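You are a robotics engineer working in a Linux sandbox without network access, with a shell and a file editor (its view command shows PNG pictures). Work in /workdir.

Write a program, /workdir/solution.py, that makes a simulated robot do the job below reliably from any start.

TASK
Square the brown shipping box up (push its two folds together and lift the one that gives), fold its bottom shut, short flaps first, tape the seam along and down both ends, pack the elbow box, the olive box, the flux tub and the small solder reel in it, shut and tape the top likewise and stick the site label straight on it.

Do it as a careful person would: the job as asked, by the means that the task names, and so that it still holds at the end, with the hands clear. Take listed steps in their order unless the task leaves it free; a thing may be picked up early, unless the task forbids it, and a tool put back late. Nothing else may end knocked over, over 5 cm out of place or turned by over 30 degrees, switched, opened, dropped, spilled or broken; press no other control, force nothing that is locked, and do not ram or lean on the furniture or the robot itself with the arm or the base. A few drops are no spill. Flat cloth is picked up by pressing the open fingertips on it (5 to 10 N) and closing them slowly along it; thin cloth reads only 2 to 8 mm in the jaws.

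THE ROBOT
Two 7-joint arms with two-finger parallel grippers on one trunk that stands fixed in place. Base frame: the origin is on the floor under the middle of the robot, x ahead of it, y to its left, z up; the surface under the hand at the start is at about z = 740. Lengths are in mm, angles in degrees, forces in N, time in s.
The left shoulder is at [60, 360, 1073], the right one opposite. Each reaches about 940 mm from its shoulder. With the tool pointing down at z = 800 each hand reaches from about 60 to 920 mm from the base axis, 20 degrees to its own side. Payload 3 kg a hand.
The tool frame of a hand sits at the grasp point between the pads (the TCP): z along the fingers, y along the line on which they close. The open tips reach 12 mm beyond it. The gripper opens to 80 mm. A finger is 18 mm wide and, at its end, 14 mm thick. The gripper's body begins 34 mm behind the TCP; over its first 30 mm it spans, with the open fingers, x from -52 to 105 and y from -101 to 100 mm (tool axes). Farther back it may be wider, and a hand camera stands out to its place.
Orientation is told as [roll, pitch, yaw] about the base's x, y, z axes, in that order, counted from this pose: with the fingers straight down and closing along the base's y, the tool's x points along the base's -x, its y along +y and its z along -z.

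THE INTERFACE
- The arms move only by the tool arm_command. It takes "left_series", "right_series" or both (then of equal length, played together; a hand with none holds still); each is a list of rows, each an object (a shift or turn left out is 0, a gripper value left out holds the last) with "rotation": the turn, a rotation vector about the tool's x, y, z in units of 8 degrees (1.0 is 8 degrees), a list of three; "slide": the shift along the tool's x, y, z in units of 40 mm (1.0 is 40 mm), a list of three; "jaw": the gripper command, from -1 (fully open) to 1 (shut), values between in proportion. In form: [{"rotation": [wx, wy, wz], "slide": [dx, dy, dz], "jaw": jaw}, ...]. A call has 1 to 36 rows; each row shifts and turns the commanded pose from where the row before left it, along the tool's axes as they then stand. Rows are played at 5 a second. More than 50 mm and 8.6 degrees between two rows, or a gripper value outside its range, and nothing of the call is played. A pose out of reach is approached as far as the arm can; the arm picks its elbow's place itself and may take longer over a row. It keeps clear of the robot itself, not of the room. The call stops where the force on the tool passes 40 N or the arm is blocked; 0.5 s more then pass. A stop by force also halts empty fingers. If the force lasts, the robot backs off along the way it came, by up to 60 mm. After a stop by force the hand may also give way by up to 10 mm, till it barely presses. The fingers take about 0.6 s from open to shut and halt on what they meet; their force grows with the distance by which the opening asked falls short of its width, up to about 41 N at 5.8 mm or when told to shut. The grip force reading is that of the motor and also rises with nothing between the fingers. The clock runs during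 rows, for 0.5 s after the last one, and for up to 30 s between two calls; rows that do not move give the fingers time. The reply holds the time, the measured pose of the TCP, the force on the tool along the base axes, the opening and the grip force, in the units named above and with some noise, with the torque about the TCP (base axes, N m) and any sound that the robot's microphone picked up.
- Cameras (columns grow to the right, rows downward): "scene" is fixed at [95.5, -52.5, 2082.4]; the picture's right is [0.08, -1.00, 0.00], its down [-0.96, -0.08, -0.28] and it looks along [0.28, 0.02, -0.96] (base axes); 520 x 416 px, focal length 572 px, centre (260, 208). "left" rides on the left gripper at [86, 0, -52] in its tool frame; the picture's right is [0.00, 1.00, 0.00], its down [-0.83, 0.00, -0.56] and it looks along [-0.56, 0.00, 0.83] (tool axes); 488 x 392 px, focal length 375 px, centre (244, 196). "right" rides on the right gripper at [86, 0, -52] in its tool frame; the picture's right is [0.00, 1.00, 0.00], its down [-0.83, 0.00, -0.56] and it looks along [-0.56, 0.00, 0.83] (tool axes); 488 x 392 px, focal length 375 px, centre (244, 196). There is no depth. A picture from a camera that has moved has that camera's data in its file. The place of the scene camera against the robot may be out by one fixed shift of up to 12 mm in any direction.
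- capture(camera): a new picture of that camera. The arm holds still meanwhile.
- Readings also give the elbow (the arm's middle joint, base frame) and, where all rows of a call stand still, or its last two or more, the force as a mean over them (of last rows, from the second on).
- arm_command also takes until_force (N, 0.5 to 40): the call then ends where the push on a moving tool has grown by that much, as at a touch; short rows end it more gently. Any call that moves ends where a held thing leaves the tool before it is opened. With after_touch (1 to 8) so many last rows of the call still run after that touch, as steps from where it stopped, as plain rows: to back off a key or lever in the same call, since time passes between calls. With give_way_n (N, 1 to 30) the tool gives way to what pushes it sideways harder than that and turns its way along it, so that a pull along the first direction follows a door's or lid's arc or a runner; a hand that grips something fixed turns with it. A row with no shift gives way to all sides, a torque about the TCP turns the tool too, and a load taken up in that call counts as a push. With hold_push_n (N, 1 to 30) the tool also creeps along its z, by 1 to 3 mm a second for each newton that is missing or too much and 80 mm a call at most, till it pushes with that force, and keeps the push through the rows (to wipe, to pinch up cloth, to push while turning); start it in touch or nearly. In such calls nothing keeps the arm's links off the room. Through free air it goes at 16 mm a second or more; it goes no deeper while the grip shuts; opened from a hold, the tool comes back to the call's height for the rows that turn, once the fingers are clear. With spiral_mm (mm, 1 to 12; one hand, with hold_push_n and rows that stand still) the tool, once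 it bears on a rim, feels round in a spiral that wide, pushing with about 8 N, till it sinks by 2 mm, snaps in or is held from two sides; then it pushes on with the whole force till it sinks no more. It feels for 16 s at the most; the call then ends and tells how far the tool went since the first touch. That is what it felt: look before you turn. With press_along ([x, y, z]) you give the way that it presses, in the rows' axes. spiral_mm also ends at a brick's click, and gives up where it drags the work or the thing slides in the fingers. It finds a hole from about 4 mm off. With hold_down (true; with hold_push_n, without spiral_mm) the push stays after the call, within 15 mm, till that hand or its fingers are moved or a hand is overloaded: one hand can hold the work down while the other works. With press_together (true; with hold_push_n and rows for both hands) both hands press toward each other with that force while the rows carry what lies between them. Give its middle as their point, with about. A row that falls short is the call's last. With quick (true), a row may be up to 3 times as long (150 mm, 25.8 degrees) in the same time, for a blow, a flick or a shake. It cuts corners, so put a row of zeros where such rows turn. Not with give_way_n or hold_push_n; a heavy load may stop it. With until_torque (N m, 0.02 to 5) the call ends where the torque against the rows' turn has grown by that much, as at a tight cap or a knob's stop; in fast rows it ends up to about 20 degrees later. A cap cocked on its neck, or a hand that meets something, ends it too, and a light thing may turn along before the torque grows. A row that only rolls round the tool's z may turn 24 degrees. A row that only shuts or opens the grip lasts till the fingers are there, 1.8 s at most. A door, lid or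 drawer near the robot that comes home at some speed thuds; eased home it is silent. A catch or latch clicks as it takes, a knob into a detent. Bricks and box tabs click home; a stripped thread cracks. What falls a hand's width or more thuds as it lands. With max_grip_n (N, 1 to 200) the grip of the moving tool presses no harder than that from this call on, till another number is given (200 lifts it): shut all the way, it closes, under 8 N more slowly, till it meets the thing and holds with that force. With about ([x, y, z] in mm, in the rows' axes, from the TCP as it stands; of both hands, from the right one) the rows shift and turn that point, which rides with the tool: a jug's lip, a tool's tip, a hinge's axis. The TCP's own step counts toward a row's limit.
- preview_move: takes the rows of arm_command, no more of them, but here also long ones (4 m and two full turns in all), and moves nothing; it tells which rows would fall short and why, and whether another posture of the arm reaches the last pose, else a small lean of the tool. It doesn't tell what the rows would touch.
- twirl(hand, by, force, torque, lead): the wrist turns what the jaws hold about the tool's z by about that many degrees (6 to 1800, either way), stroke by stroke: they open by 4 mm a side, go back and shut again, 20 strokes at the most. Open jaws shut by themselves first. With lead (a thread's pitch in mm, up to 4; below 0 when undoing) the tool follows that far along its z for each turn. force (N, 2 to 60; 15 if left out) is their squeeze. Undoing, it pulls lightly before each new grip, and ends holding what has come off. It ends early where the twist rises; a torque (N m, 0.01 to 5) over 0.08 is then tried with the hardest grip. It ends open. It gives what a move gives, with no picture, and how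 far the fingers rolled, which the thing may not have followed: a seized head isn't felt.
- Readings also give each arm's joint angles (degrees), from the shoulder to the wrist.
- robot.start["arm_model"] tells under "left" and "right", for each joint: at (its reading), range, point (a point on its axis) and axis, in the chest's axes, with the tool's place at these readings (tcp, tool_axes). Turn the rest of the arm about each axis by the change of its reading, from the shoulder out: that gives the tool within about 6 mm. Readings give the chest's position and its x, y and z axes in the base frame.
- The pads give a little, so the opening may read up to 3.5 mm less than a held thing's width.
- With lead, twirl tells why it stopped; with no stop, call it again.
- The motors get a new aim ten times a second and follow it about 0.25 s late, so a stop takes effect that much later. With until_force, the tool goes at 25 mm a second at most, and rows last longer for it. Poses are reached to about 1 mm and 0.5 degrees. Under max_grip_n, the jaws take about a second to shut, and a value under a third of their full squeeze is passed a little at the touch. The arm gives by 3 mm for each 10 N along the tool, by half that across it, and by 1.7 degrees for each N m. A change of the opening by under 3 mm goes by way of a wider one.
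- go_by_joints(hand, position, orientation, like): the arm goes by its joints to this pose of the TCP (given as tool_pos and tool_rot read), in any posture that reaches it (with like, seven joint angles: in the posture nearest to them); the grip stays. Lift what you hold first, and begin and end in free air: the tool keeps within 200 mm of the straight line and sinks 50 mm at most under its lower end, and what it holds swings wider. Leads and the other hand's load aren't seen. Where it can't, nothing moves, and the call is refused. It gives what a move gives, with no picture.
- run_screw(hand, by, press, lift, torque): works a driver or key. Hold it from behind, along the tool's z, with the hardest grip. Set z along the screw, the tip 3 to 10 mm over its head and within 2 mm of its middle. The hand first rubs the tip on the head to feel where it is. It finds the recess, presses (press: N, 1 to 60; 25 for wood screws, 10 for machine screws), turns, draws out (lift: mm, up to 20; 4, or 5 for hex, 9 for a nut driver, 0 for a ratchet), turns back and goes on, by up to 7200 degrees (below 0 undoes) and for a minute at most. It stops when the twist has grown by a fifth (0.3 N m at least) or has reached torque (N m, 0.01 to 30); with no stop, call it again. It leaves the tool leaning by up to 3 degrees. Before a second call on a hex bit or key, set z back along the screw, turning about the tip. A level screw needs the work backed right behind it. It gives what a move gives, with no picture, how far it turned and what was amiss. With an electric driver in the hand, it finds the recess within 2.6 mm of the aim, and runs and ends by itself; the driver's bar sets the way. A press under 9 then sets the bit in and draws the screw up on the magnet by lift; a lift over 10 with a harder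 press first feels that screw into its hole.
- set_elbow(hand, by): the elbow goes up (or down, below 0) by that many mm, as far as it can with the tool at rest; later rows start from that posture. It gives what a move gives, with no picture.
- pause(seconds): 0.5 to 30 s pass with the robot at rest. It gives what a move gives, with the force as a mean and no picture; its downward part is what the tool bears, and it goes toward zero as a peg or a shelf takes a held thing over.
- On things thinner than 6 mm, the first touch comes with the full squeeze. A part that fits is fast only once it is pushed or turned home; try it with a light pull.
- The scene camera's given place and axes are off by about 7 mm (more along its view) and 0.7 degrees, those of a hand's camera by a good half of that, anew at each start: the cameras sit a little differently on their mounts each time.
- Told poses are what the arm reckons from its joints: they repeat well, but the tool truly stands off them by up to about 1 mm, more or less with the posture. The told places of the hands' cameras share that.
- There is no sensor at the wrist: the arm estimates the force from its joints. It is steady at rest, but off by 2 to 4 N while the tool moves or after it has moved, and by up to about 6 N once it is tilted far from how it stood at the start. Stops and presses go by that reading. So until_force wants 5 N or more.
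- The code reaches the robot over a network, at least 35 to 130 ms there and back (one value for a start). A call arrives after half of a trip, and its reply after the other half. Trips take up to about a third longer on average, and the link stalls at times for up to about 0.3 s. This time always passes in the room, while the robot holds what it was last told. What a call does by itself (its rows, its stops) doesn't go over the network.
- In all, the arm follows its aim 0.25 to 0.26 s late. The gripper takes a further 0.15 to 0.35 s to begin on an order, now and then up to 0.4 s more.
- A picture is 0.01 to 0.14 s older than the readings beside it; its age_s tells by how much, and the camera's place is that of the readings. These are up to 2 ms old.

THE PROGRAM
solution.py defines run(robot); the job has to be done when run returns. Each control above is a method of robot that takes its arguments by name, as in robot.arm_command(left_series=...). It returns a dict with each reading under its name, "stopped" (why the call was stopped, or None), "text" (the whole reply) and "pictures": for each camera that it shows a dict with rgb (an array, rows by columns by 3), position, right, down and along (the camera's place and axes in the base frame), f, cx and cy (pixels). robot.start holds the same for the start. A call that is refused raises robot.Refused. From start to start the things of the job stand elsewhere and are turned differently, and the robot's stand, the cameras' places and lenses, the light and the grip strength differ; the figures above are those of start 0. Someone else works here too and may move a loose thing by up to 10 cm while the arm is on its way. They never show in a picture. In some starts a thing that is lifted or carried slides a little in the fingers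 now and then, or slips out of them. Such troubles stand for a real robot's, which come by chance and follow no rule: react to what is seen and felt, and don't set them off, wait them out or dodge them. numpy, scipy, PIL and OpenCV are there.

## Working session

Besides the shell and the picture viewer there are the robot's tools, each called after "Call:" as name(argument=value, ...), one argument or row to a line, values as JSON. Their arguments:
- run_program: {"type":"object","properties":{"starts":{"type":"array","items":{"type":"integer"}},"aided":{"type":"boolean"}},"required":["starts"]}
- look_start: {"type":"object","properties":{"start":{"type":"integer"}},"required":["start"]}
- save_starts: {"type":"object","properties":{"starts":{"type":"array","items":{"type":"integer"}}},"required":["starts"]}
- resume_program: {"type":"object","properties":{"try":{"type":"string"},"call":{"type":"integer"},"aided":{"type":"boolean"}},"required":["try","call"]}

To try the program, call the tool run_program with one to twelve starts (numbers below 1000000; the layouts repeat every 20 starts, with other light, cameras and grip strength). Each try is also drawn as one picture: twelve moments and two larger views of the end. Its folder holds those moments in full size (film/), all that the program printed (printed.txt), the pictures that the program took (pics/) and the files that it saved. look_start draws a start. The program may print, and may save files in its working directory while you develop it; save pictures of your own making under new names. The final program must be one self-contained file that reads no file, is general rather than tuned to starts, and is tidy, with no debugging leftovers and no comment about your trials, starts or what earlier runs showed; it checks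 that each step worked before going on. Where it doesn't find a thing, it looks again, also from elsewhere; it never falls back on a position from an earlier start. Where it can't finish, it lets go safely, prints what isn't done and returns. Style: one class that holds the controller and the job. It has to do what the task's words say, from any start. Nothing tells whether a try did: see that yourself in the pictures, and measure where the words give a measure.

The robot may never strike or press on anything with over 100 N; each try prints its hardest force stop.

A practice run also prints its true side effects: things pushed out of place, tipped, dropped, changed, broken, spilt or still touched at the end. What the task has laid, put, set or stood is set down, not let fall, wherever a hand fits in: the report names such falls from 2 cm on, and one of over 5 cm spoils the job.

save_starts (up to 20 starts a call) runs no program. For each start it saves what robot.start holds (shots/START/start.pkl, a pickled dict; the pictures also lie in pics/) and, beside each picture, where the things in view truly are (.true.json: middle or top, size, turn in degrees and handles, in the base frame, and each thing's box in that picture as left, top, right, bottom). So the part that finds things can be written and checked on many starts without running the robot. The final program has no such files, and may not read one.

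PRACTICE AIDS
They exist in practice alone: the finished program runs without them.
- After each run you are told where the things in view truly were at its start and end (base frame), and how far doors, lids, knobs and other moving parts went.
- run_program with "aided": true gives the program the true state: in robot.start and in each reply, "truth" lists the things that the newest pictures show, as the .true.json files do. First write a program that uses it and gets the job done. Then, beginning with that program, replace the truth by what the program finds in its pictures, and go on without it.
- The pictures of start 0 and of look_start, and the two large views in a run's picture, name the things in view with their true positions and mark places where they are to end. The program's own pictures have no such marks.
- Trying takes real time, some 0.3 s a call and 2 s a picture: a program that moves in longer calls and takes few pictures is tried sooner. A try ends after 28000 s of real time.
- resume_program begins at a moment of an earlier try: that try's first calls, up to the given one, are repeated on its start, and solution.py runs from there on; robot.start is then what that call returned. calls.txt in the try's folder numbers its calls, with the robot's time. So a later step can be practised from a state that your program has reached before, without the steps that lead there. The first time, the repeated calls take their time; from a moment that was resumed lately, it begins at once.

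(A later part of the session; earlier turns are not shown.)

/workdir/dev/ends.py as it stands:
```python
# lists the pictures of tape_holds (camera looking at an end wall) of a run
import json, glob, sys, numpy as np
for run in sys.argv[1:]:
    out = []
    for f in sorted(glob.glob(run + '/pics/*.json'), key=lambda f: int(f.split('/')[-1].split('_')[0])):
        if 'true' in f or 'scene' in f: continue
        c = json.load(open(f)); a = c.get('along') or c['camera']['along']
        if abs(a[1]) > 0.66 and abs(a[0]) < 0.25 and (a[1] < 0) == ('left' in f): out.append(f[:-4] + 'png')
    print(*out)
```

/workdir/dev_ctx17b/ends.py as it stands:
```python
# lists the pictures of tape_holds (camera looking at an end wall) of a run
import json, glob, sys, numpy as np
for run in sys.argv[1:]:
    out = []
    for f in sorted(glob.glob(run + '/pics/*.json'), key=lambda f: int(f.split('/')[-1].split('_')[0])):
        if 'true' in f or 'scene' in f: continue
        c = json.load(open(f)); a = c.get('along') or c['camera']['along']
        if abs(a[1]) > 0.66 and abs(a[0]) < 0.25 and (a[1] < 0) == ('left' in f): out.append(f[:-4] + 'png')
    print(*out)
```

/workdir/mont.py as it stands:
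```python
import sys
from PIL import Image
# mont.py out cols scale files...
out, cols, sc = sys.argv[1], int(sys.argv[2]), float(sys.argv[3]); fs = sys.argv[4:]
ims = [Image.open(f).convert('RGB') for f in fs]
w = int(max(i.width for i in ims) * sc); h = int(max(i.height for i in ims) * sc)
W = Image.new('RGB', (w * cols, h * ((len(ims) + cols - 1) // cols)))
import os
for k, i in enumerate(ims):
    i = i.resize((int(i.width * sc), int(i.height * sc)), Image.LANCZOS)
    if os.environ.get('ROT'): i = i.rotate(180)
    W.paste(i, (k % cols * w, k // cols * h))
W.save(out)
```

```bash
cd /workdir && sed -n 1010,1440p solution.py
```

```text
        self.release = lambda: self.grip('right', 60)
        places = (self.gun, np.append(goal[:2], self.gun[2]), goal)
        self.move(right=[above(place, 4) for place in places] + [above(goal, 0)], step=10, turn=4)
        self.gun, self.release = goal, None
        self.grip('right', 60)
        self.move(right=[above(goal, 80 - 40 * flat), above(goal, 110 - 40 * flat, 50)], step=25)

    def tip_gun_up(self):
        """Lifts the end of the handle in a loose grip till the gun is in line with the fingers, and grips it hard."""
        self.move(right=[self.on_gun_handle(0)], step=20)
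        self.grip_gun(15)
        self.release = lambda: self.abandon_gun(self.on_gun_handle(0), 60)
        self.move(right=[self.on_gun_handle(angle) for angle in np.linspace(0, GUN_IN_LINE, 15)], pressing=True)
        self.grip('right', 0)
        self.roller_in_tool, self.release = vec(0, 0, GUN_REACH), self.put_gun_back

    def lay_gun_flat(self, height):
        """Takes the gun that stands on edge by its roll, and tilts it onto its plate at its berth."""
        flip = self.wrist_flips()[0]
        goal = self.gun_berth + np.sign(self.gun_rest[0]) * 60 * box_frame(self.gun, 0)[1]
        goal[2] = self.gun[2]
        self.travel(right=self.on_gun_roll(self.gun, flip, 70), gap=80)
        self.move(right=[self.on_gun_roll(self.gun, flip)], step=6, until_force=10)
        self.grip_gun(200, 53)
        self.release = lambda: self.abandon_gun(self.on_gun_roll(self.gun, flip), 80, height)
        self.move(right=[self.on_gun_roll(self.gun, flip, 40)], step=15)
        self.travel(right=self.on_gun_roll(goal, flip, 40), height=height)
        self.move(right=[self.on_gun_roll(goal, flip, 2, tilt) for tilt in range(0, 51, 10)], step=10, turn=4)
        self.gun, self.release = self.gun_berth, None
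        self.grip('right', 80)
        self.withdraw(5, right=-self.aim['right'][1][:, 2] * 50)
        self.withdraw(right=UP * 80)

    def slide_gun(self, shift):
        """Draws the gun along the table with the fingertips pressed on its roll."""
        roll = resting(GUN_ROLL, self.gun_rest)
        top = np.append(outline(roll, self.gun).mean(0), roll[:, 2].max())
        off_middle = 20 * (self.gun_rest in (FACE_UP, FACE_DOWN))
        poses = [touching(top, turned(UP, yaw) @ turned((0, 1, 0), -12) @ FINGERS_DOWN, (-off_middle, 0, 12))
                 for yaw in range(-90, 151, 15)]
        pose = max(poses, key=lambda pose: self.room_at_gun(pose, 30))
        self.travel(right=shifted(pose, UP * 25), gap=30)
        self.attempt(right=[shifted(pose, -UP * 20)], step=3, until_force=6)
        pressed = shifted(self.pose('right'), -UP * 3)
        self.move(right=[pressed, shifted(pressed, np.append(shift, 0))], step=5)
        self.move(right=[shifted(self.aim['right'], UP * 40)], step=10, pressing=True)
        self.gun = self.gun + np.append(shift, 0)

    def drag_gun(self, shift, turn=0):
        """Shifts and turns the resting gun by that part of its handle at which the hand has most room."""
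        roll = resting(GUN_ROLL, self.gun_rest)
        obstacle = outline(roll, self.gun), roll[:, 2].max() - 10

        def room(grip):
            return min(self.room_at_gun(self.on_resting_gun(self.gun, *grip), 60, obstacle), 12)

        spots = (-135,) if self.gun_rest == ON_NOSE else (-65, -95, -125)
        grip = max(((along, flip) for along in spots for flip in self.wrist_flips(turn)), key=room)
        if room(grip) > 3:
            self.carry_gun(self.gun + np.append(shift, turn), *grip)
        else:
            self.slide_gun((0, 80 * np.sign(self.gun[1] - self.box[1])))

    def recover_gun(self):
        """Finds the gun and, if it has fallen, brings it back to its berth and lays it face up. Tells if it had."""
        for moves in range(9):
            self.find_gun()
            way_back, turn = (self.gun_berth - self.gun)[:2], wrap(self.gun_berth[2] - self.gun[2])
            astray = np.linalg.norm(way_back) > 120 or abs(turn) > 35
            if self.gun_rest == FACE_UP and not astray:
                return moves > 0
            if depth_in(self.box_obstacle()[0], self.gun) > 0:
                raise Trouble('the tape gun lies on the box')
            flat, side = self.gun_rest in (FACE_UP, FACE_DOWN), np.sign(self.gun[1] - self.box[1])
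            past_box = self.gun[1] < self.box[1] - HALF_U - 40
            poses = [self.on_gun_handle(angle) for angle in (0, 20, 40)] if flat else [self.on_gun_roll(self.gun, 0)]
            cramped = min(self.room_at_gun(pose, 60) for pose in poses) < 10
            if flat and astray and past_box:
                self.drag_gun(way_back, np.clip(turn, -90, 90))
            elif cramped or (flat and astray and side < 0):
                self.drag_gun((0, side * 80))
            elif flat:
                self.travel(right=self.on_gun_handle(0, 70), gap=60)
                self.tip_gun_up()
                self.put_gun_back(1100 if past_box else 1300)
            else:
                self.lay_gun_flat(900 if past_box else 1100)
        raise Trouble('the tape gun could not be laid straight')

    def gun_lies_well(self, place, margin=0):
        """Whether a place for the gun suits the arm that picks it up and leaves room for the work on the box."""
        grip = outline(np.array([GUN_GRIP]), place)[0]
        return (math.dist(grip, SHOULDER['right']) > NEAREST_GRIP + margin and -35 < place[2] < 12
                and all(depth_in(self.elbow_room, point) < -margin for point in outline(GUN_BODY, place)))

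    def ready_gun(self):
        """Unless the gun lies well, carries it to the nearest free place that does."""
        if self.gun_lies_well(self.gun):
            return
        covered = outline(GUN_BODY, self.gun)

        def cost(place):
            points = [(x, y, TABLE) for x, y in outline(GUN_BODY, place) if depth_in(covered, (x, y)) < -30]
            table = self.sample(self.view['colours']['table'], np.reshape(points, (-1, 3)))
            return math.hypot(*(place - self.gun_home)[:2] * (2, 1)) + 40 * np.sum(table < 0)

        places = [vec(self.gun_home[0] + dx, self.gun_home[1] + dy, np.clip(self.gun_home[2], -25, 5))
                  for dx in (-20, 0, 20, 40) for dy in range(0, -200, -10)]
        places = [place for place in places if self.gun_lies_well(place, 10)]
        if not places:
            raise Trouble('there is no room for the tape gun')
        self.carry_gun(min(places, key=cost))
        self.find_gun()

    def take_gun(self):
        """Picks the gun up, so that it hangs in line with the fingers, and measures it."""
        self.ready_gun()
        self.gun_berth = self.gun
        self.reach('right', self.on_gun_handle(0, 260, GUN_REACH - 70), ELBOW_WIDE)
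        self.move(right=[self.on_gun_handle(0, 70, GUN_REACH - 70)], gap=60)
        if not self.still_there('right', LYING_GUN, self.gun):
            raise Trouble('the tape gun has been moved')
        self.tip_gun_up()
        upright = shifted(self.on_gun_handle(90), -110 * box_frame(self.gun, 0)[2])
        self.move(right=[self.on_gun_handle(GUN_IN_LINE, 15), shifted(upright, UP * 12)], step=25)
        if self.attempt(right=[shifted(upright, -UP * 20)], step=2, until_force=6):
            raise Trouble('the tape gun did not touch the table')
        reach = self.pose('right')[0][2] - TABLE - ROLLER_RADIUS
        self.move(right=[shifted(upright, UP * 60)], step=20)
        self.sight_gun(reach)

    def sight_gun(self, reach=None):
        """Measures by the red core of its roll how the gun sits in the fingers.

        The first time, its reach from the fingers to the roller's axis has to be given. Later on it can only
        have slid outwards.
        """
        view = self.look('right')
        position, axes = self.pose('right')
        self.handle_width = self.opening('right')
        mask = cv2.morphologyEx((view['colours']['red'] > 0).astype(np.uint8), cv2.MORPH_CLOSE, np.ones((3, 3)))
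        for border in cv2.findContours(mask, cv2.RETR_EXTERNAL, cv2.CHAIN_APPROX_NONE)[0]:
            left, top, width, height = cv2.boundingRect(border)
            if 95 < width < 190 and 20 < height < 110 and 60 < left < 190 and top > 0:
                break
        else:
            raise Trouble('the tape gun sits askew in the fingers')
        middle, size, _ = cv2.fitEllipse(border)
        eye = (view['position'] - position) @ axes
        ray = view['axes'] @ np.append(middle - view['middle'], view['focal']) @ axes / max(size)
        core_to_roller = vec(*GUN_ROLLER) - GUN_CORE
        if reach is not None:
            self.core_depth = reach - core_to_roller[0] - eye[2]
            self.core_size = self.core_depth / ray[2]
        core = eye + ray * max(self.core_size, self.core_depth / ray[2])
        core[1] = GUN_GRIP[1] - GUN_CORE[1]
        self.gun_in_tool = turned((0, 1, 0), math.degrees(math.atan2(core[0] - GUN_CORE[2], core[2]))) @ GUN_HANGING
        self.roller_in_tool = core + self.gun_in_tool @ core_to_roller

    def put_gun_back(self, height=1100):
        """Stands the gun on its roller at its berth and lays it down in a loose grip."""
        if not self.holds_gun():
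            return
        joints = self.readings['right_joint angles']
        if joints[2] < WOUND_SHOULDER or joints[6] < WOUND_WRIST:
            self.reach('right', self.pose('right'), ELBOW_WIDE)
        self.gun, self.gun_rest, reach = self.gun_berth, FACE_UP, self.roller_in_tool[2]
        self.travel(right=self.on_gun_handle(GUN_IN_LINE, 25, reach), height=height)
        self.attempt(right=[self.on_gun_handle(GUN_IN_LINE, -3, reach)], step=4, until_force=6)
        self.grip('right', 0, 15)
        self.move(right=[self.on_gun_handle(angle, 0, reach) for angle in np.linspace(GUN_IN_LINE - 3, 0, 18)])
        self.grip('right', 60)
        self.release = None
        self.move(right=[self.on_gun_handle(0, 70, reach - 70)], step=25)

    def on_roller(self, top, along, height, lean=0, across=0):
        """The right hand that puts the axis of the gun's roller at a place by the box's top."""
        middle, u, v = box_frame(self.box, top)
        nose, back = u * sind(lean) - UP * cosd(lean), -u * cosd(lean) - UP * sind(lean)
        axes = np.column_stack([nose, back, np.cross(nose, back)]) @ self.gun_in_tool.T
        return touching(middle + u * along + UP * height + v * across, axes, self.roller_in_tool)

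    def on_seam(self, top, height, back=0):
        """The open left hand with a finger on each long flap, leaning away from where the tape starts."""
        middle, u, v = box_frame(self.box, top + height)
        along = (u * cosd(125) + v * sind(125)) * sind(47) - UP * cosd(47)
        return touching(middle + u * (40 - back / 3) - v * (back + 4), tool_axes(along, UP), (-9, 0, 12))

    def on_left_end(self, top, height):
        """The open left hand on the top at its left end, a finger on each side of the tape."""
        middle, u, _ = box_frame(self.box, top + height)
        return touching(middle - u * 85, tool_axes(u * sind(30) - UP * cosd(30), -u), (9, 0, 12))

    def roll(self, top, *places, **options):
        self.move(right=[self.on_roller(top, *place) for place in places], **options)

    def roller_lift(self):
        """How far the arm has given way upwards at the roller."""
        (position, axes), (aim, aimed_axes) = self.pose('right'), self.aim['right']
        return (position - aim + (axes - aimed_axes) @ self.roller_in_tool)[2]

    def prised(self):
        """The angle by which the gun has tilted in the fingers, as told by how far it has prised them open."""
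        return max(self.opening('right') - self.handle_width, 0) / GAP_PER_DEGREE

    def roller_place(self, top, side):
        """Where the roller truly is, along the seam and in height, while it bears on the wall at one side."""
        middle, u, v = box_frame(self.box, top)
        position, axes = self.pose('right')
        tilt = abs(side) * PADS_GIVE + self.prised()
        roller = position + turned(v, -side * tilt) @ axes @ self.roller_in_tool - middle
        return roller @ u, roller[2]

    def bear_on_wall(self, top, side, height, push):
        """Goes to a height on an end wall while pushing so much deeper.

        The fingers cannot hold much against the gun's long lever. On the left wall the hand leans to make up
        for what they yield; on the right wall the gun lies level, and a weak grip jabs it so that its mass helps.
        """
        middle, u, v = box_frame(self.box, top)
        along, now = self.roller_place(top, side)
        position, axes = self.aim['right']
        nose, roller = axes @ self.gun_in_tool[:, 0], middle + u * along + UP * now
        lean = END_LEAN if side > 0 else max(3, self.prised() - 6)
        turn = turned(v, math.degrees(math.atan2(nose @ u, -nose[2])) - lean)
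        goal = roller + turn @ (position - roller) + UP * (height - now) - side * push * u, turn @ axes
        if side > 0 and (self.readings['right_finger_force'] < WEAK_GRIP or self.prised() > 2):
            self.move(right=[shifted(goal, u * out) for out in (18, 18, 18, -18, 0)], pressing=True)
        else:
            self.move(right=[goal], step=4, pressing=True)

    def stick_on_wall(self, top, side, height, push, rips):
        """Pushes the roller deeper step by step, till the tape has been heard more than so many times."""
        unloaded = self.force('right')
        self.bear_on_wall(top, side, height, push)
        while (self.rips <= rips and self.prised() < MOST_PRISED and abs(self.force('right') - unloaded)[1] < 9
               and side * self.roller_place(top, side)[0] > ROLLER_ON_WALL - 15):
            self.bear_on_wall(top, side, height, push)

    def jab_left_wall(self, top, height):
        """Strikes the roller on the left wall till the tape is heard; each blow lets the gun slide down a little."""
        rips = self.rips
        for _ in range(3):
            self.roll(top, *((depth - ROLLER_ON_WALL, height, 3) for depth in (-11, -11, -11, 38, 8)),
                      step=100, pressing=True, quick=True)
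            self.roller_in_tool[2] += JAB_SLIDE
            if self.rips > rips:
                break

    def sight_seam(self, top):
        """Corrects the place of the box by its seam, which shows as a dark line in one picture with the gun."""
        self.sight_gun()
        middle, u, v = box_frame(self.box, top - 1)
        pivot = middle - u * 66

        def darkness(line):
            across, turn = line
            points = pivot + v * across + np.outer(np.arange(-45, 46, 3), turned(UP, turn) @ u)
            on, *beside = (self.sample(self.view['brightness'], points + v * aside) for aside in (0, -3, 3))
            return np.clip(np.min(beside, 0) - on, -0.3, 0.3).mean()

        lines = [(across, turn) for across in np.arange(-24, 24, 0.5) for turn in np.arange(-6, 6, 0.5)]
        across, turn = max(lines, key=darkness)
        if darkness((across, turn)) > 0.03:
            self.box = np.append((pivot + v * across + turned(UP, turn) @ u * 66)[:2], self.box[2] + turn)

    def start_tape(self, top):
        """Presses the tape on the left wall and rolls it up onto the top, while the left hand holds the flaps shut."""
        wall, rips = -ROLLER_ON_WALL, self.rips
        self.roll(top, (wall - 15, 0, 3), (wall - 10, -TAIL, 3), step=25)
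        feeble = self.readings['right_finger_force'] < FEEBLE_GRIP
        if feeble:
            self.jab_left_wall(top, -TAIL)
        else:
            self.roll(top, (wall + 8, -TAIL, 3), step=4, pressing=True)
            self.stick_on_wall(top, -1, -TAIL, 6, rips)
        if self.rips == rips:
            raise Trouble('the tape does not stick')
        if feeble:
            self.roll(top, (wall + 8, -10, 3), step=8, pressing=True)
            self.jab_left_wall(top, -10)
        else:
            self.bear_on_wall(top, -1, -28, 5)
            self.stick_on_wall(top, -1, -6, 4, self.rips)
        wall = max(wall, self.roller_place(top, -1)[0])
        self.roll(top, (wall + 4, -5), (wall + 4, 30), step=8, pressing=True)
        landing = wall + 30 + GUN_REACH * sind(self.prised())
        self.roll(top, (landing, 30), (landing, 24), step=8, pressing=True)
        for height in range(21, -10, -3):
            self.roll(top, (landing, height), step=3, pressing=True)
            if self.roller_lift() > 3:
                break
        else:
            raise Trouble('the tape gun did not get onto the top')
        self.roller_in_tool[2] += self.roller_place(top, 0)[1] - ROLLER_RADIUS - 0.5

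    def tape_seam(self, top):
        """Rolls along the seam with the handle about above the roller, so that the push does not tilt the gun."""
        self.roll(top, (-60, 8, -5), (0, 7.5, -10), (60, 7, -15), step=10, pressing=True)
        behind = 60 - self.roller_place(top, -1)[0]
        self.roll(top, (102 + behind, 6, -18), step=10, pressing=True)

    def end_tape(self, top):
        """Rolls the tape over the right edge and down the wall, and cuts it by raising the gun's handle."""
        wall = ROLLER_ON_WALL
        self.roll(top, (HALF_U + 6, 7, -18), (wall + 6, 11, -18), step=4, pressing=True)
        self.roll(top, (wall + 10, 10, -40), (wall + 10, 2, END_LEAN), step=10, turn=4)
        rips = self.rips
        self.bear_on_wall(top, 1, -12, 2)
        self.stick_on_wall(top, 1, -28, 3, rips)
        self.stick_on_wall(top, 1, -TAIL - 2, 2, self.rips)
        wall = self.roller_place(top, 1)[0]
        self.roll(top, (wall - 8, -TAIL, -41), step=6, turn=3, pressing=True)
        self.roll(top, (wall + 65, -TAIL, -37), step=10, pressing=True)

    def run_tape(self, top):
        """Rolls the tape up the left wall, along the seam and down the right wall, and cuts it there."""
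        ready = self.on_roller(top, 350, 110, 0, 25)
        self.move(right=[(np.append((self.pose('right')[0][:2] + ready[0][:2]) / 2, 1230), self.aim['right'][1]), ready])
        self.travel(left=self.on_seam(top, 70, 110), height=top + 130, gap=80)
        self.swing('left', self.on_seam(top, 70, 110), like=ELBOW_BACK)
        self.move([self.on_seam(top, 45, 110)])
        self.release = lambda: self.break_off_taping(top)
        self.roll(top, (220, 85, -20, 25), (-ROLLER_ON_WALL - 25, 85, -20, 25), (-ROLLER_ON_WALL - 25, 40))
        self.move([self.on_seam(top, 70, 60), self.on_seam(top, 70)], step=30)
        self.move([self.on_seam(top, 20), self.on_seam(top, 10)], step=10)
        self.move([self.on_seam(top, -8)], step=3, pressing=True)
        self.sight_seam(top)
        self.start_tape(top)
        aside = self.on_seam(top, 25, 110)
        self.attempt([self.on_seam(top, 25), aside], step=20)
        if math.dist(self.pose('left')[0], aside[0]) > 30:
            raise Trouble('the left hand did not get out of the way')
        self.tape_seam(top)
        self.move([self.on_seam(top, 60, 150), shifted(self.on_left_end(top, 60), vec(-100, 60, 0)),
                   self.on_left_end(top, 30), self.on_left_end(top, 10)])
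        self.move([self.on_left_end(top, -5.5)], step=2)
        self.end_tape(top)
        self.roll(top, (ROLLER_ON_WALL + 120, 20, -20))
        self.release = self.put_gun_back
        self.move([self.on_left_end(top, 40)], step=20)
        self.go_home('left')

    def break_off_taping(self, top):
        """Takes the gun off the box while that is still held, then the left hand, and puts the gun back."""
        side = np.sign(self.roller_place(top, 0)[0])
        _, u, v = box_frame(self.box, top)
        if self.roller_place(top, 0)[1] < 5:
            self.withdraw(8, right=u * side * (30 + GUN_REACH * sind(self.prised()) * (side < 0)))
        self.withdraw(right=UP * max(40 - self.roller_place(top, 0)[1], 0))
        if self.pose('left')[0][2] < top + 50:
            for height in (40, 95):
                self.withdraw(left=UP * (top + height - self.pose('left')[0][2]))
            self.withdraw(left=-v * 110 - u * 40)
        along = self.roller_place(top, 0)[0]
        self.attempt(right=[self.on_roller(top, min(along, 220), 95, -20, 25), self.on_roller(top, 220, 95, -20, 25),
                            self.on_roller(top, 300, 95, -10)])
        self.release = self.put_gun_back
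        self.put_gun_back()

    def tape_holds(self, top):
        """Looks from both ends whether the tape runs along the whole seam and down both walls."""
        middle, u, v = box_frame(self.box, top)
        seam = [middle + u * along for along in range(-105, 106, 15)]
        along_seam, down_walls = [], []
        self.go_home('right')
        for hand, side in zip(HANDS, (-1, 1)):
            axes = tool_axes(-UP * cosd(12) - side * u * sind(12), side * u)
            self.travel(**{hand: touching(middle + side * u * 300 + UP * 200, axes, CAMERA_IN_TOOL)}, gap=80)
            view = self.look(hand)
            points = np.array(seam + [middle + side * u * HALF_U - UP * depth for depth in (12, 22, 32)])
            warmth = [self.sample(view['warmth'], points + v * across) for across in (-14, 14, -55, 55)]
            taped = np.max(warmth[:2], 0) - np.mean(warmth[2:], 0) > 0.18
            along_seam.append(taped[:len(seam)])
            down_walls.append(taped[len(seam):])
        self.go_home()
        return np.any(along_seam, 0).all() and np.all(down_walls)

    def restore_box(self, top):
        """Slides the box back to the work place between both hands, if it has been pushed away. Tells if it had."""
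        def beside(place, half, lift=0):
            middle, u, _ = box_frame(place, top - 22 + lift)
            return [touching(middle - side * u * half, tool_axes(side * u * sind(35) - UP * cosd(35), -side * u),
                             (-9, 0, 12)) for side in (1, -1)]

        if math.dist(self.box[:2], self.work_place[:2]) < 35 and abs(self.box[2]) < 12:
            return False
        self.go_home()
        self.travel(*beside(self.box, HALF_U + 25, 100), gap=80)
        self.move_both([beside(self.box, HALF_U + 25), beside(self.box, HALF_U + 8)], step=20)
        self.release = lambda: self.withdraw(5, left=vec(0, 25, 0), right=vec(0, -25, 0))
        self.move_both([beside(place, HALF_U - 5) for place in np.linspace(self.box, self.work_place, 5)],
                       step=5, pressing=True)
        self.box, self.release = self.work_place, None
        self.move_both([beside(self.box, HALF_U + 25), beside(self.box, HALF_U + 25, 100)], step=15, pressing=True)
        self.go_home()
        return True

    def tape(self, top, folded, shut):
        taped = self.find_box(folded, shut)
        if self.recover_gun():
            self.find_box(folded, shut)
        if self.restore_box(top):
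            self.find_box(folded, shut)
        if taped and self.tape_holds(top):
            return
        self.take_gun()
        self.run_tape(top)
        self.put_gun_back()
        self.expect_box(shut, folded)
        if not self.tape_holds(top):
            raise Trouble('the tape does not run the whole way')

    def tape_bottom(self):
        self.tape(TOP_INVERTED, carton(2, (88, 52), (0, 0)), carton(2, (90, 90), (0, 0)))
        self.recover_gun()
        self.go_home()

    def tape_top(self):
        self.tape(TOP_UPRIGHT, carton(0, (90, 90), (88, 52)), carton(0, (90, 90), (90, 90)))

    def return_gun(self):
        """Brings the gun back to its own place, if it had to be moved to be picked up."""
        self.recover_gun()
        if math.dist(self.gun[:2], self.gun_home[:2]) > 28 or abs(wrap(self.gun[2] - self.gun_home[2])) > 15:
            self.carry_gun(self.gun_home)
            self.find_gun()
        self.go_home()

    # ---------------------------------------------------------------- packing
```

```bash
cd /workdir && sed -n 1440,1705p solution.py; cat b.sh; cat dev/jq.py
```

```text
    def spread_flaps(self):
        """Bends the long flaps outwards, to make way for the hand."""
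        self.find_box(carton(0, (90, 90), (0, 0)), carton(0, (90, 90), (0, SPREAD)))
        self.travel(*self.on_long_flaps(RIM_UPRIGHT, 10, 50, True), gap=0)
        self.move_both([self.on_long_flaps(RIM_UPRIGHT, angle, 0, True) for angle in (10, 0, -15, -30, -45)], step=15)
        self.pause(5)
        self.move_both([self.on_long_flaps(RIM_UPRIGHT, 0, 0, True), self.on_long_flaps(RIM_UPRIGHT, 0, 60, True)],
                       step=20)

    def grasp(self, name, size, offset):
        """The pose for taking an item that leaves the hand most room, and the width gripped."""
        length, width, height = size
        place = self.items[name]
        obstacles = self.obstacles(but=name) + [self.box_obstacle(spread=32)]
        options = []
        for turn in range(0, 360, 15 if length == width else 90 if length < 60 and height < 50 else 180):
            yaw = wrap(place[2] + turn + 90) - 90
            across = width if turn % 180 == 0 else length
            for depth in (21, 16, 12):
                top = vec(place[0], place[1], TRAY_FLOOR + height)
                pose = touching(top, turned(UP, yaw) @ FINGERS_DOWN, (offset * (length > width), 0, 12 - depth))
                room = self.clearance(pose, across + 20, obstacles)
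                merit = min(room, 10) + depth / 3 - abs(yaw + 70) / 100 - 20 * (not -235 < yaw < 50)
                options.append((merit, len(options), pose, across))
        return max(options)[2:]

    def over_item(self, pose, lift):
        return pose[0] + UP * lift, self.outward_lean('left', pose[0], 370, min(lift / 50, 1)) @ pose[1]

    def pick(self, name, offset):
        """Takes an item with its middle so far from the fingers' line, and returns the pose and the item's height."""
        for _ in range(3):
            size, shape = self.find_item(name)
            pose, width = self.grasp(name, size, offset)
            self.travel(left=self.over_item(pose, 110), height=1000, gap=80)
            if self.still_there('left', shape, self.items[name]):
                break
        doubt = 14 if name in self.dropped else 6
        gap = min(width + 14 + doubt, 80)
        self.move([self.over_item(pose, 35)], step=25, gap=gap)
        if not self.attempt([pose], step=5, until_force=8):
            raise Trouble(f'the fingers came down on the {name}')
        self.grip('left', 0, 30)
        if abs(self.opening('left') - width) > doubt:
            self.grip('left', gap)
            raise Trouble(f'the {name} was missed')
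        self.release = lambda: self.put_item_back(pose, gap)
        self.move([self.over_item(pose, 50)], step=20)
        return pose, size[2]

    def put_item_back(self, pose, gap):
        if self.opening('left') > 20:
            self.travel(left=self.over_item(pose, 50), height=pose[0][2] + 205)
            self.attempt([shifted(pose, -UP * 7)], step=4, until_force=6)
            self.grip('left', gap)
            self.move([self.over_item(pose, 50)], step=20)

    def find_open_box(self):
        self.find_box(carton(0, (90, 90), (0, SPREAD)))
        self.go_home('right')

    def slide_box(self, distance):
        """Slides the open box to the right, or back, by its right flap."""
        middle, u, v = box_frame(self.box, RIM_UPRIGHT + FLAP - 26)
        first, last = ((middle + u * (HALF_U - 2 + along), tool_axes(-UP, -v)) for along in (0, distance))
        self.travel(right=shifted(first, UP * 60), gap=40)
        self.move(right=[first], step=8, until_force=8)
        self.grip('right', 0)
        self.attempt(right=[last], step=6)
        self.box[:2] += u[:2] * distance
        self.grip('right', 40)
        self.withdraw(right=UP * 60)
        self.find_open_box()

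    def stray_in_box(self):
        """Whether something shows on the floor of the box, beside what has been placed there."""
        middle, u, v = box_frame(self.box, TABLE + 30)
        view = self.look_from('left', self.viewpoint('left', middle, 400, 0))
        spots = [middle + u * along + v * across for along in range(-110, 111, 10) for across in range(-70, 71, 10)
                 if abs(along) > 40 or not self.placed]
        return np.sum(self.sample(view['colours']['foreign'], np.array(spots)) > 0.5) > 6

    def fell_into_box(self, name):
        """Looks for an item that slipped out on its way; unless it lies in the box, makes room for the hand at it."""
        self.items[name][:2] = (self.items[name][:2] + self.lost_at[:2]) / 2
        self.dropped.add(name)
        self.lost_at = None
        try:
            self.find_item(name)
        except NotFound:
            if self.stray_in_box():
                return True
            raise
        walls = self.box_obstacle()[0]
        depth = depth_in(walls, self.items[name])
        if -120 < depth < 0:
            self.go_home('left')
            free = min(-depth_in(walls, point) for point in outline(GUN_BODY, self.gun))
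            self.slide_box(min(140 + depth, free - 10))
        return depth > 0

    def set_down(self, name, on_floor, highest):
        """Lowers an item till it stands at most so high in the box, if need be beside the middle, and lets go."""
        clear = UP * (WALL + FLAP + 15)
        self.travel(left=shifted(on_floor, clear), height=(on_floor[0] + clear)[2])
        self.raise_elbow('left', 1280)
        for along in (0, 50, -50) if self.dropped else (0,):
            pose = shifted(on_floor, box_frame(self.box, 0)[1] * along)
            self.move([shifted(pose, UP * (highest + 7))], step=20)
            if self.attempt([shifted(pose, -UP * 14)], step=2, until_force=6):
                raise Trouble(f'the {name} found nothing to stand on')
            if self.pose('left')[0][2] < pose[0][2] + highest:
                self.grip('left', self.opening('left') + 19)
                self.release = None
                self.placed.add(name)
                self.move([shifted(pose, clear)], step=30)
                return
            self.move([shifted(pose, UP * (WALL - 15))], step=20)
        raise Trouble(f'the {name} did not get down into the box')

    def carry_into_box(self, name):
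        across, base = ITEMS[name][4:]
        level = ITEMS[base][2] if base in self.placed else 0
        hand_across = across if level else np.clip(across, -26, 26)
        pose, height = self.pick(name, -abs(across - hand_across))
        aside = self.work_place[1] - self.box[1]
        if self.dropped and aside > 25:
            self.travel(left=(np.append(HOME['left'][:2], pose[0][2] + 205), pose[1]), height=pose[0][2] + 205)
            self.slide_box(-aside)
        middle, _, v = box_frame(self.box, pose[0][2] + TABLE + CARD - TRAY_FLOOR)
        self.set_down(name, (middle + v * hand_across, tool_axes(-UP, -v * np.sign(across))),
                      WALL - 6 - height if self.dropped else level + 18)

    def pack(self, name):
        if name not in self.placed:
            self.go_home()
            self.find_open_box()
            if self.lost_at is None or not self.fell_into_box(name):
                self.carry_into_box(name)
        del self.items[name]

    def fold_top(self):
        shapes = [carton(0, (90, 90), flaps) for flaps in ((0, SPREAD), (88, 0), (88, 52))]
        self.go_home()
        if self.find_box(*shapes) < 2:
            self.fold_flaps(RIM_UPRIGHT, SPREAD)
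            self.expect_box(*shapes[::-1])

    # ---------------------------------------------------------------- labelling

    def on_label(self, back, up):
        """The right hand, one finger above the other, at the end of the label that juts out of the feeder."""
        middle, u, v = box_frame(self.label, LABEL_LEVEL + up)
        return touching(middle + v * (17 - LABEL_LENGTH / 2 - back),
                        tool_axes(v * cosd(35) - UP * sind(35), -u), (0, 0, 12))

    def laying_label(self, slope, tilt, free_length, back=0, up=0):
        """The right hand with the label, which slopes down to where its far end belongs on the near flap."""
        middle, u, v = box_frame(self.box, TOP_UPRIGHT + 2 + up)
        far_end = middle + v * LABEL_ACROSS + u * (LABEL_LENGTH / 2 + 5 - back)
        return touching(far_end + free_length * (UP * sind(slope) - u * cosd(slope)),
                        tool_axes(u * cosd(tilt) - UP * sind(tilt), v), (0, 0, 12))

    def peel_label(self):
        self.find_label()
        self.travel(left=(vec(*HOME['left']) + (-50, 180, 0), FINGERS_DOWN))
        self.travel(right=(vec(520, -100, 1100), FINGERS_DOWN), gap=30)
        self.swing('right', (vec(520, -50, 1080), self.on_label(0, 0)[1]), like=REACHING_AHEAD)
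        self.move(right=[self.on_label(40, 150), self.on_label(40, 30)], step=30)
        self.move(right=[self.on_label(25, 2), self.on_label(0, 2), self.on_label(-2, 11)], step=8)
        self.grip('right', 0)
        self.move(right=[self.on_label(0, 30), self.on_label(5, 60), self.on_label(20, 110)], step=5)

    def label_on_box(self):
        """The place of the label on the box, if the right hand's camera sees it there."""
        middle, _, v = box_frame(self.box, TOP_UPRIGHT)
        expected = (*(middle + v * LABEL_ACROSS)[:2], self.box[2] + 90)
        place, match = self.fit(self.look('right'), label_sheet(TOP_UPRIGHT), expected)
        return place - (0, 0, 90) if match > 0.5 else None

    def check_label(self):
        middle, _, v = box_frame(self.box, TOP_UPRIGHT)
        self.travel(right=self.viewpoint('right', middle + v * LABEL_ACROSS, 330), gap=42)
        place = self.label_on_box()
        if place is None:
            raise Trouble('the label is not on the box')
        return place

    def lay_label(self):
        """Lays the label on the near flap, far end first, and once more if it stays stuck to the finger."""
        arc = ((44, 35, 97), (36, 40, 96), (28, 45, 95), (20, 50, 95), (13, 54, 94), (8, 56, 93))
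        self.go_home()
        self.find_box(carton(0, (90, 90), (90, 90)))
        self.go_home('right')
        self.peel_label()
        for _ in range(ATTEMPTS):
            self.travel(right=self.laying_label(*arc[0], up=25), height=980)
            self.move(right=[self.laying_label(*stage) for stage in arc], step=3, turn=2)
            self.grip('right', 8)
            self.move(right=[self.laying_label(*arc[-1], *away) for away in ((10, 8), (25, 15), (45, 40))], step=4)
            if self.label_on_box() is not None:
                return
            self.grip('right', 0)
        self.check_label()

    def press_label(self):
        """Presses the label down with both fingertips, spot by spot."""
        middle, u, v = box_frame(self.check_label(), TOP_UPRIGHT + 12)
        axes = tool_axes(-UP, -v)
        self.travel(right=(middle + UP * 12, axes), gap=42)
        self.attempt(right=[(middle - UP * 8, axes)], step=2, until_force=6)
        middle[2] = self.pose('right')[0][2]
        for across in (0, -24, 24):
            spots = [middle + v * across + u * along for along in (21, 7, -7, -21)]
            self.move(right=[(middle + UP * 6, axes)] + [(spot + UP * height, axes) for spot in spots
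                                                         for height in (6, 3, 1, -1, -3, -5, -5, -5, 6, 6)], step=25)
        self.move(right=[shifted(self.aim['right'], UP * 60)])
        self.check_label()

    # ---------------------------------------------------------------- the job

    def steps(self):
        return [('find the things', self.survey),
                ('square the box up', self.square_up),
                ('turn its bottom up', lambda: self.quarter_turn(1, self.work_place)),
                ('fold its bottom shut', self.fold_bottom),
                ('tape its bottom', self.tape_bottom),
                ('turn it on its side', lambda: self.quarter_turn(2, self.lying_place)),
                ('turn it upright', lambda: self.quarter_turn(3, self.work_place)),
                ('spread its flaps', self.spread_flaps),
                *((f'pack the {name}', lambda name=name: self.pack(name)) for name in ITEMS),
                ('fold its top shut', self.fold_top),
                ('tape its top', self.tape_top),
                ('lay the label on', self.lay_label),
                ('press the label down', self.press_label),
                ('return the tape gun', self.return_gun)]

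    def succeeds(self, action):
        try:
            action()
        except (Trouble, self.robot.Refused) as trouble:
            print(f'Trouble: {trouble}')
            return False
        return True

    def persist(self, step):
        """Does a step, and after trouble lets go and begins it again, which starts with a new look."""
        for _ in range(ATTEMPTS):
            if self.succeeds(step):
                return True
            if not (self.succeeds(self.let_go) or self.succeeds(self.let_go)):
                break
        return False

    def work(self):
        steps = self.steps()
        for number, (_, step) in enumerate(steps):
            if not self.persist(step):
                print('Not done:', ', '.join(name for name, _ in steps[number:]))
                return
        print('The box is packed, taped and labelled.')


def run(robot):
    Packer(robot).work()
#!/bin/bash
# ./b.sh final | ./b.sh [LAST] [run_dir_prefix stage]   (V=1 for forces)
cd /workdir; cat dev/p[1-9].py > solution.py
[ "$1" = final ] && exit
S=None
if [ -n "$2" ]; then f=runs/$2/state$3.pkl; S="'$(base64 -w0 $f)'"; python3 -c "import pickle;print('$f call',pickle.load(open('$f','rb'))[1])"; fi
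{ echo "LAST=${1:-99}; VERBOSE=${V:-0}; STATE=$S"; cat dev/harness.py; [ -n "$X" ] && cat $X; } >> solution.py
python3 -m py_compile solution.py
import re, sys
t = open(sys.argv[1]).read(); t = t[t.index('== 4'):]
last = None
for l in t.splitlines():
    b = re.findall(r'\[([-\d ]+)\]', l)
    if len(b) == 6:
        q = list(map(int, b[4].split()))
        if last is None or max(abs(x - y) for x, y in zip(q, last)) > 7: print(l.split(']')[0][1:], ' '.join(b[3].split()), '|', *q, '|', ' '.join(b[5].split())); last = q
```

```bash
cd /workdir && fs=""; for s in 223 225 226 227 228 229 230 231 232 233 234; do fs="$fs $(ls runs/151_start$s/film/11_*)"; done; python3 mont.py v/end151.png 4 0.6 $fs; python3 dev/ends.py runs/151_start22[35-9] runs/151_start23* | awk '{print NF}'; fs=$(python3 dev/ends.py runs/151_start22[35-9] runs/151_start23* | awk '{print $(NF-1), $NF}'); python3 mont.py v/ends151.png 6 0.5 $fs
```

```text
4
6
4
4
8
4
4
4
10
6
6
```

View /workdir/v/end151.png

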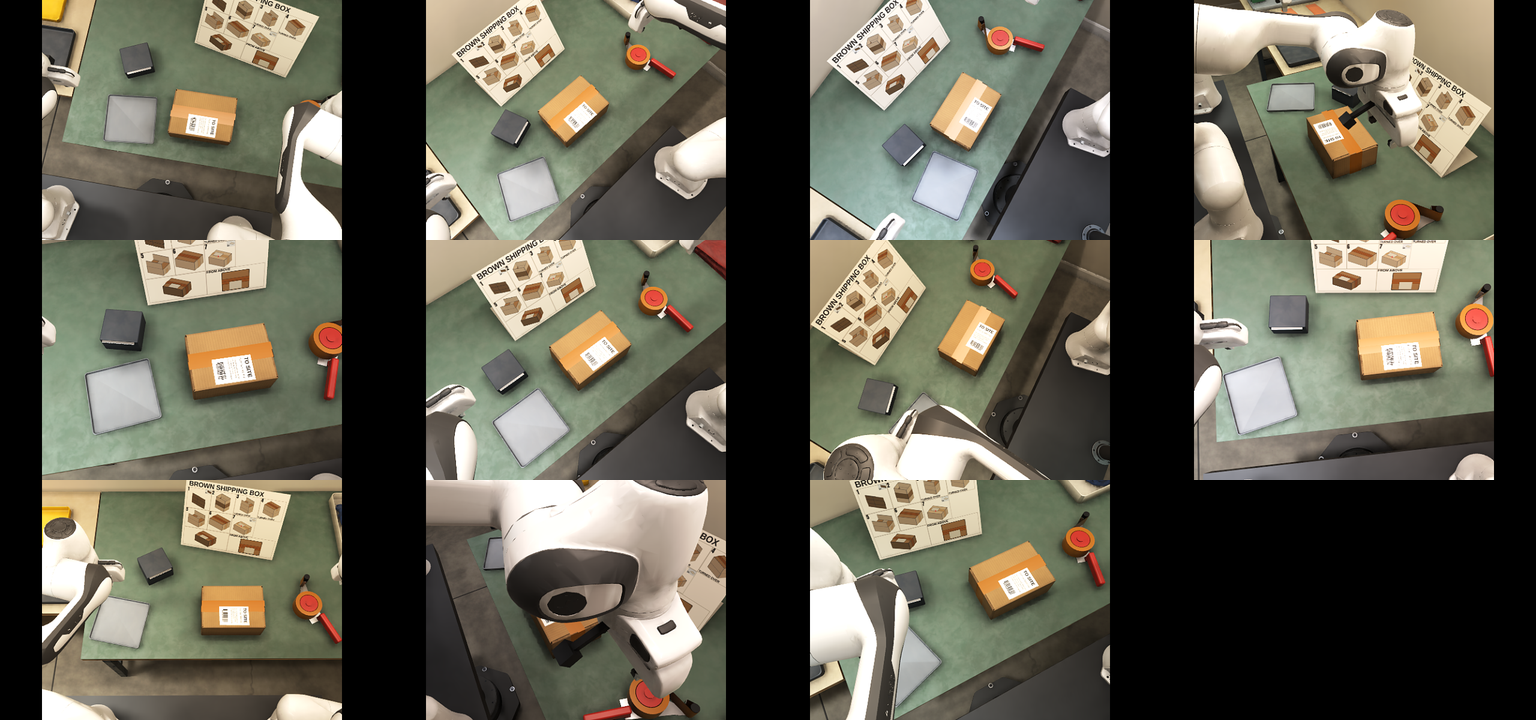

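View /workdir/v/ends151.png

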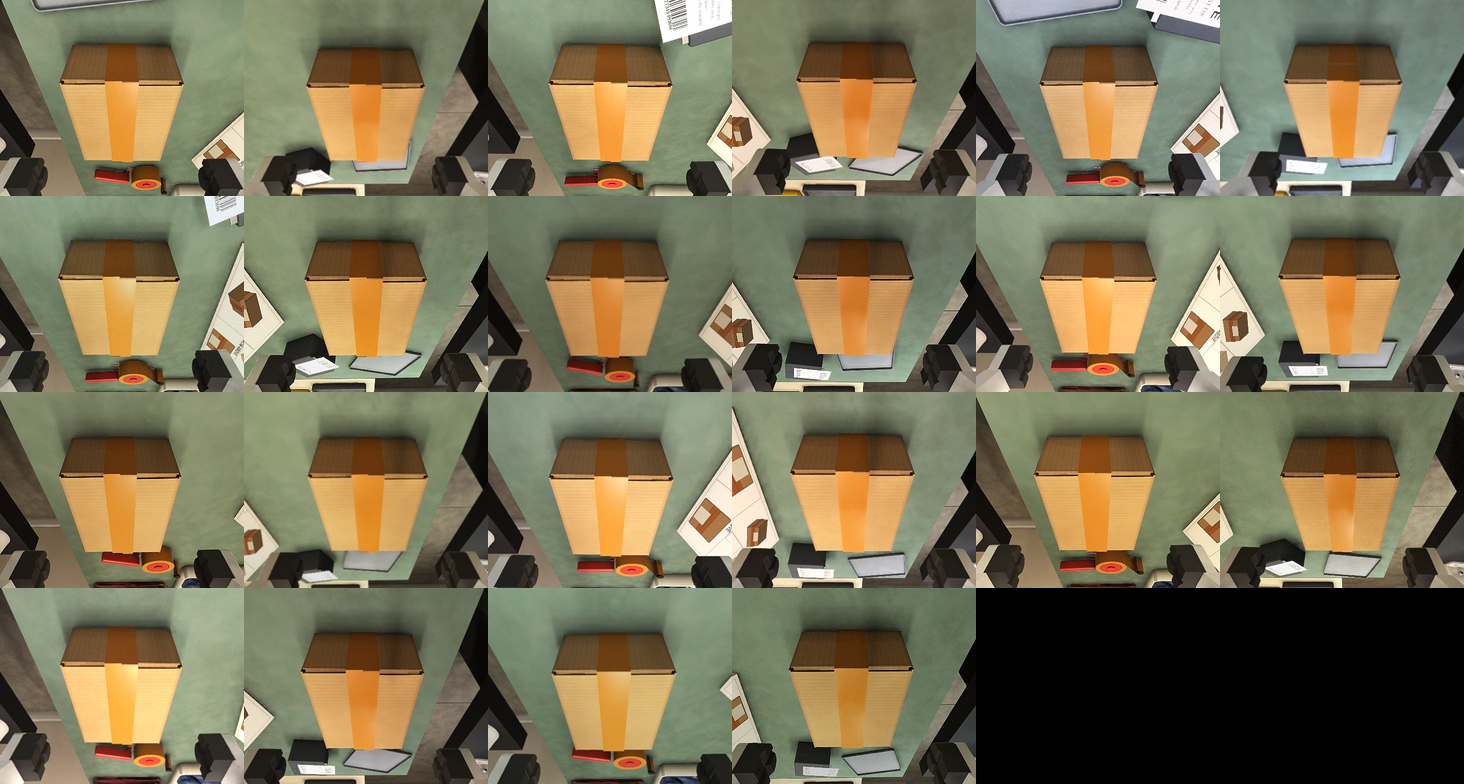

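```bash
cd /workdir && head -5 runs/151_start224/calls.txt; wc -l runs/151_start224/calls.txt; grep -n -i -E "reach|refus|stop|no way" runs/151_start224/calls.txt | cut -c1-260 | head -50; for s in 225 233 234; do echo == $s; grep -n -i -E "40 N" runs/151_start$s/calls.txt | cut -c1-260; done; cat dev/harness.py
```

```text
1 2.7 s arm_command
2 2.8 s capture
3 4.4 s capture
4 7.1 s arm_command
5 7.1 s capture
574 runs/151_start224/calls.txt
== 225
== 233
== 234

# ======== development harness ========
import pickle, base64, sys, traceback
np.set_printoptions(suppress=True, precision=1, linewidth=200)
class Counted:
    def __init__(s, r): s.r = r; s.n = 0; s.start = r.start; s.Refused = r.Refused
    def __getattr__(s, k):
        def f(**kw):
            s.n += 1; return getattr(s.r, k)(**kw)
        return f
class Dev(Packer):
    truth = {}
    def heard(self): return ' '.join(line for line in self.readings['text'].splitlines() if line.startswith('heard'))
    def where(s): return [f'{f.name}:{f.lineno}' for f in traceback.extract_stack() if f.name not in ('where', 'roll', 'attempt', 'move', 'move_both', 'note', 'log')][-1]
    def log(s, *a): print(f'[{s.robot.n} {s.where()}]', *a)
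    def note(s, reply):
        super().note(reply)
        for l in reply['text'].splitlines():
            if (l.startswith('heard') and 'rip' not in l) or 'leant' in l or 'out of reach' in l: s.log(l[:260])
        if reply.get('stopped'): s.log('STOP', reply['stopped'].replace('the force on the tool changed by as much as was asked; the commanded pose now l', 'touch#').split('#')[0][:110], s.pose('left')[0], s.pose('right')[0])
        for h in HANDS:
            q = np.array(reply.get(h + '_joint angles', [0, 0, 0, 90, 0, 90, 0]))
            m = np.minimum(q - vec(-164, -99, -164, 6, -164, -33, -209), vec(164, 99, 164, 174, 164, 179, 119) - q).min()
            if m < 8 and np.abs(q - getattr(s, 'q' + h, 0)).max() > 8: s.log('LIMIT', h, q); setattr(s, 'q' + h, q)
        if 'out of reach' in reply['text'] or VERBOSE > 1: s.log(*[vec(*reply[h + k]).round().astype(int) for h in HANDS for k in ('_tool_pos', '_joint angles', '_elbow')])
        return reply
    def attempt(s, *a, **k):
        r = super().attempt(*a, **k)
        if k.get('pressing') and VERBOSE and 'tape' not in s.where() and 'wall' not in s.where(): s.log('F', s.force('left'), s.force('right'), s.opening('left'), s.opening('right'))
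        return r
    def swing(s, h, *a, **k):
        q = vec(*s.readings[h + '_joint angles']); super().swing(h, *a, **k); s.log('swing', h, q.round(), vec(*s.readings[h + '_joint angles']).round())
    def capture(s, hand):
        r = s.robot.capture(camera=hand); s.truth = {t['name'].replace('brown shipping ', ''): t for t in r.get('truth') or []}
        return r['pictures'][hand]
    def find(s, name, *a, **k):
        p = super().find(name, *a, **k); T = s.truth
        ang = ' '.join(''.join(w[0] for w in k.split()[1:]) + '=%.0f' % v['now'] for k, v in sorted(T.items()) if 'now' in v and abs(v['now']) > 0.6) if name == 'box' else ''
        t = T.get({'box': 'box inside', 'label': 'site label', 'tape gun': 'red tape gun'}.get(name, name), {})
        print(f'[{s.robot.n}] found', name, *p, *(['true', t.get('top', t.get('centre')), t.get('yaw'), ang] if t else [])); return p
    def sight_gun(s, reach=None):
        super().sight_gun(reach); s.log('gun reach', reach and round(reach, 1), s.roller_in_tool, 'grip', s.readings['right_finger_force'])
    def sight_seam(s, top):
        b = s.box; super().sight_seam(top); s.log('seam', s.box - b, 'true', s.truth.get('box inside', {}).get('top'), s.box)
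    def align_camera(s, h, *a):
        super().align_camera(h, *a); s.log('aligned', h, np.degrees(s.sight_error[h]).round(2))
    def still_there(s, hand, shape, place):
        r = super().still_there(hand, shape, place); t, c = s.agreement(s.view, shape, place); p = s.fit(s.view, shape, place)[0]
        s.log('still' if r else 'MOVED', 'match %.2f gain %.2f' % (t / max(c, 1), (s.agreement(s.view, shape, p)[0] - t) / max(c, 1)), p - place)
        return r
    def succeeds(s, action):
        try: action()
        except (Trouble, s.robot.Refused) as e:
            print('TROUBLE', f'[{s.robot.n}]', str(e)[:110], *[f'{f.name}:{f.lineno}' for f in traceback.extract_tb(e.__traceback__) if f.name not in ('<lambda>', 'move', 'move_both', 'attempt', 'roll')][1:]); return False
        return True
    def check_label(s):
        r = super().check_label(); s.log('label', r, s.box, s.truth.get('site label')); return r
    def roll(s, top, *places, **k):
        super().roll(top, *places, **k)
        position, axes = s.pose('right'); m, u, v = box_frame(s.box, top); q = position + axes @ s.roller_in_tool - m
        s.log('roller', vec(*places[-1]), vec(q @ u, q[2], q @ v), s.opening('right'), s.force('right'), s.force('left'), s.heard()[7:])
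    def bear_on_wall(s, top, side, *a):
        r = super().bear_on_wall(top, side, *a); s.log('   wall', a, vec(*s.roller_place(top, side)), 'pry %.1f' % s.prised(), s.force('right'), s.heard()[7:]); return r
    def work(s):
        steps = s.steps(); first = 0
        if STATE:
            first, s.robot.n, state = pickle.loads(base64.b64decode(STATE)); s.__dict__.update(state); s.release = None; s.lost_at = None; s.gun_berth = s.gun if s.gun_berth is None else s.gun_berth
        for i, (name, step) in list(enumerate(steps + [('end', None)]))[first:]:
            state = {k: v for k, v in s.__dict__.items() if k not in ('robot', 'readings', 'truth', 'view')}
            pickle.dump((i, s.robot.n, state), open(f'state{i}.pkl', 'wb'))
            if step is None or i > LAST: print('DONE'); break
            print(f'== {i} {name} (call {s.robot.n})')
            if not s.persist(step): print('GAVE UP', name); return
            if i == 0: print('box', s.box, 'gun', s.gun, 'label', s.label, 'work', s.work_place, 'mount', *s.mount_error.values())
import builtins
LOG = open('log.txt', 'w')
def print(*a):
    builtins.print(*a, file=LOG, flush=True)
    if str(a[0]).startswith(('TROUBLE', 'DONE', 'GAVE')): builtins.print(*a)
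def run(robot):
    Dev(Counted(robot)).work()
```

```bash
cd /workdir && for s in 223 225 233 234; do echo == $s; awk '{printf "%s", substr($4,1,1)} END {print ""}' runs/151_start$s/calls.txt | sed 's/a/./g' ; done; ls runs/151_start225/pics | head -50 | tr '\n' ' '; grep -l "left hand): the force on the tool passed" runs/1[34]*/printed.txt runs/1[34]*/log.txt 2>/dev/null | head -30; grep -h "TROUBLE.*left hand): the force" runs/1[2345]*/log.txt | cut -c1-260 | head -20
```

```text
== 223
.cc.cc.c.c.c..c.c.c..c.c.......c.c.c.......p...g.c.cgg.s....p....c.c...p......p..g.c.c.cg.c.......c..g.....c.....................................c..c.c..c..cgg.....p....c.cgg.s....p....c.c..p...c..c.c...........c..c.c...........c..c.c...........c..c.c...........c...p......p...c.c.cg.c.......c..g.....c......................................c..c.c...c..c..g........c.c..........c.c.
== 225
.cc.cc.c.c.c..c.c.c..c.c.......c.c.c.......p....c.cgg.s....p....c.c...p......p..g.c.c.cg.c.......c..g.....c.....................................g.g.c.c..c.c.g.c.......c..g.....c......................................c..c.c..c..cgg.....p....c.cgg.s....p....c.c..p...c..c.c...........c..c.c...........c..c.c...........c..c.c...........c...p......p...c.c.cg.c.......c..g.....c.....................................c..c.c...c..c..g........c.c..........c.c.
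== 233
.cc.cc.c.c.c..c.c.c..c.c.....c.c.......p....c.cgg.s....p....c.c...p......p...c.c.cg.c.......c..g.....c......................................g.g.c.c..c.c.g.c.......c..g.....c......................................c..c.c..c..cgg.....p....c.cgg.s....p....c.c..p...c..c.c...........c..c.c...........c..c.c...........c..c.c...........c...p......p...c.c.cg.c.......c..g.....c......................................c..c.c...c..c..g........c.c..........c.c.
== 234
.cc.cc.c.c.c..c.c.c..c.c.......c.c.c.......p....c.cgg.....p....c.c...p......p...c.c.cg.c.......c..g.....c......................................c..c.c..c..cgg.....p....c.cgg.s....p....c.c..p...c..c.c...........c..c.c...........c..c.c...........c..c.c...........c...p......p...c.c.cg.c.......c..g.....c......................................g.g.c.c..c.c.g.c.......c..g.....c.......................................c..c.c...c..c..g........c.c..........c.c.......c.
000_left.json 000_left.png 000_right.json 000_right.png 000_scene.json 000_scene.png 002_left.json 002_left.png 003_right.json 003_right.png 006_left.json 006_left.png 007_right.json 007_right.png 009_right.json 009_right.png 012_right.json 012_right.png 014_right.json 014_right.png 018_left.json 018_left.png 021_left.json 021_left.png 023_left.json 023_left.png 027_right.json 027_right.png 030_right.json 030_right.png 041_right.json 041_right.png 043_right.json 043_right.png 047_right.json 047_right.png 065_right.json 065_right.png 067_right.json 067_right.png 085_right.json 085_right.png 087_right.json 087_right.png 108_right.json 108_right.png 110_right.json 110_right.png 112_right.json 112_right.png runs/131_start184/printed.txt
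runs/140_start197/printed.txt
runs/131_start184/log.txt
runs/140_start197/log.txt
TROUBLE [304] stopped in row 8 (left hand): the force on the tool passed its limit at 53 N (the readings are from after the  tape_top:1392 tape:1380 run_tape:1302
TROUBLE [342] stopped in row 8 (left hand): the force on the tool passed its limit at 50 N (the readings are from after the  tape_top:1392 tape:1380 run_tape:1302
TROUBLE [139] stopped in row 22 (left hand): the force on the tool passed its limit at 40 N (the readings are from after the tape_bottom:1394 tape:1387 run_tape:1317 end_tape:1292
```

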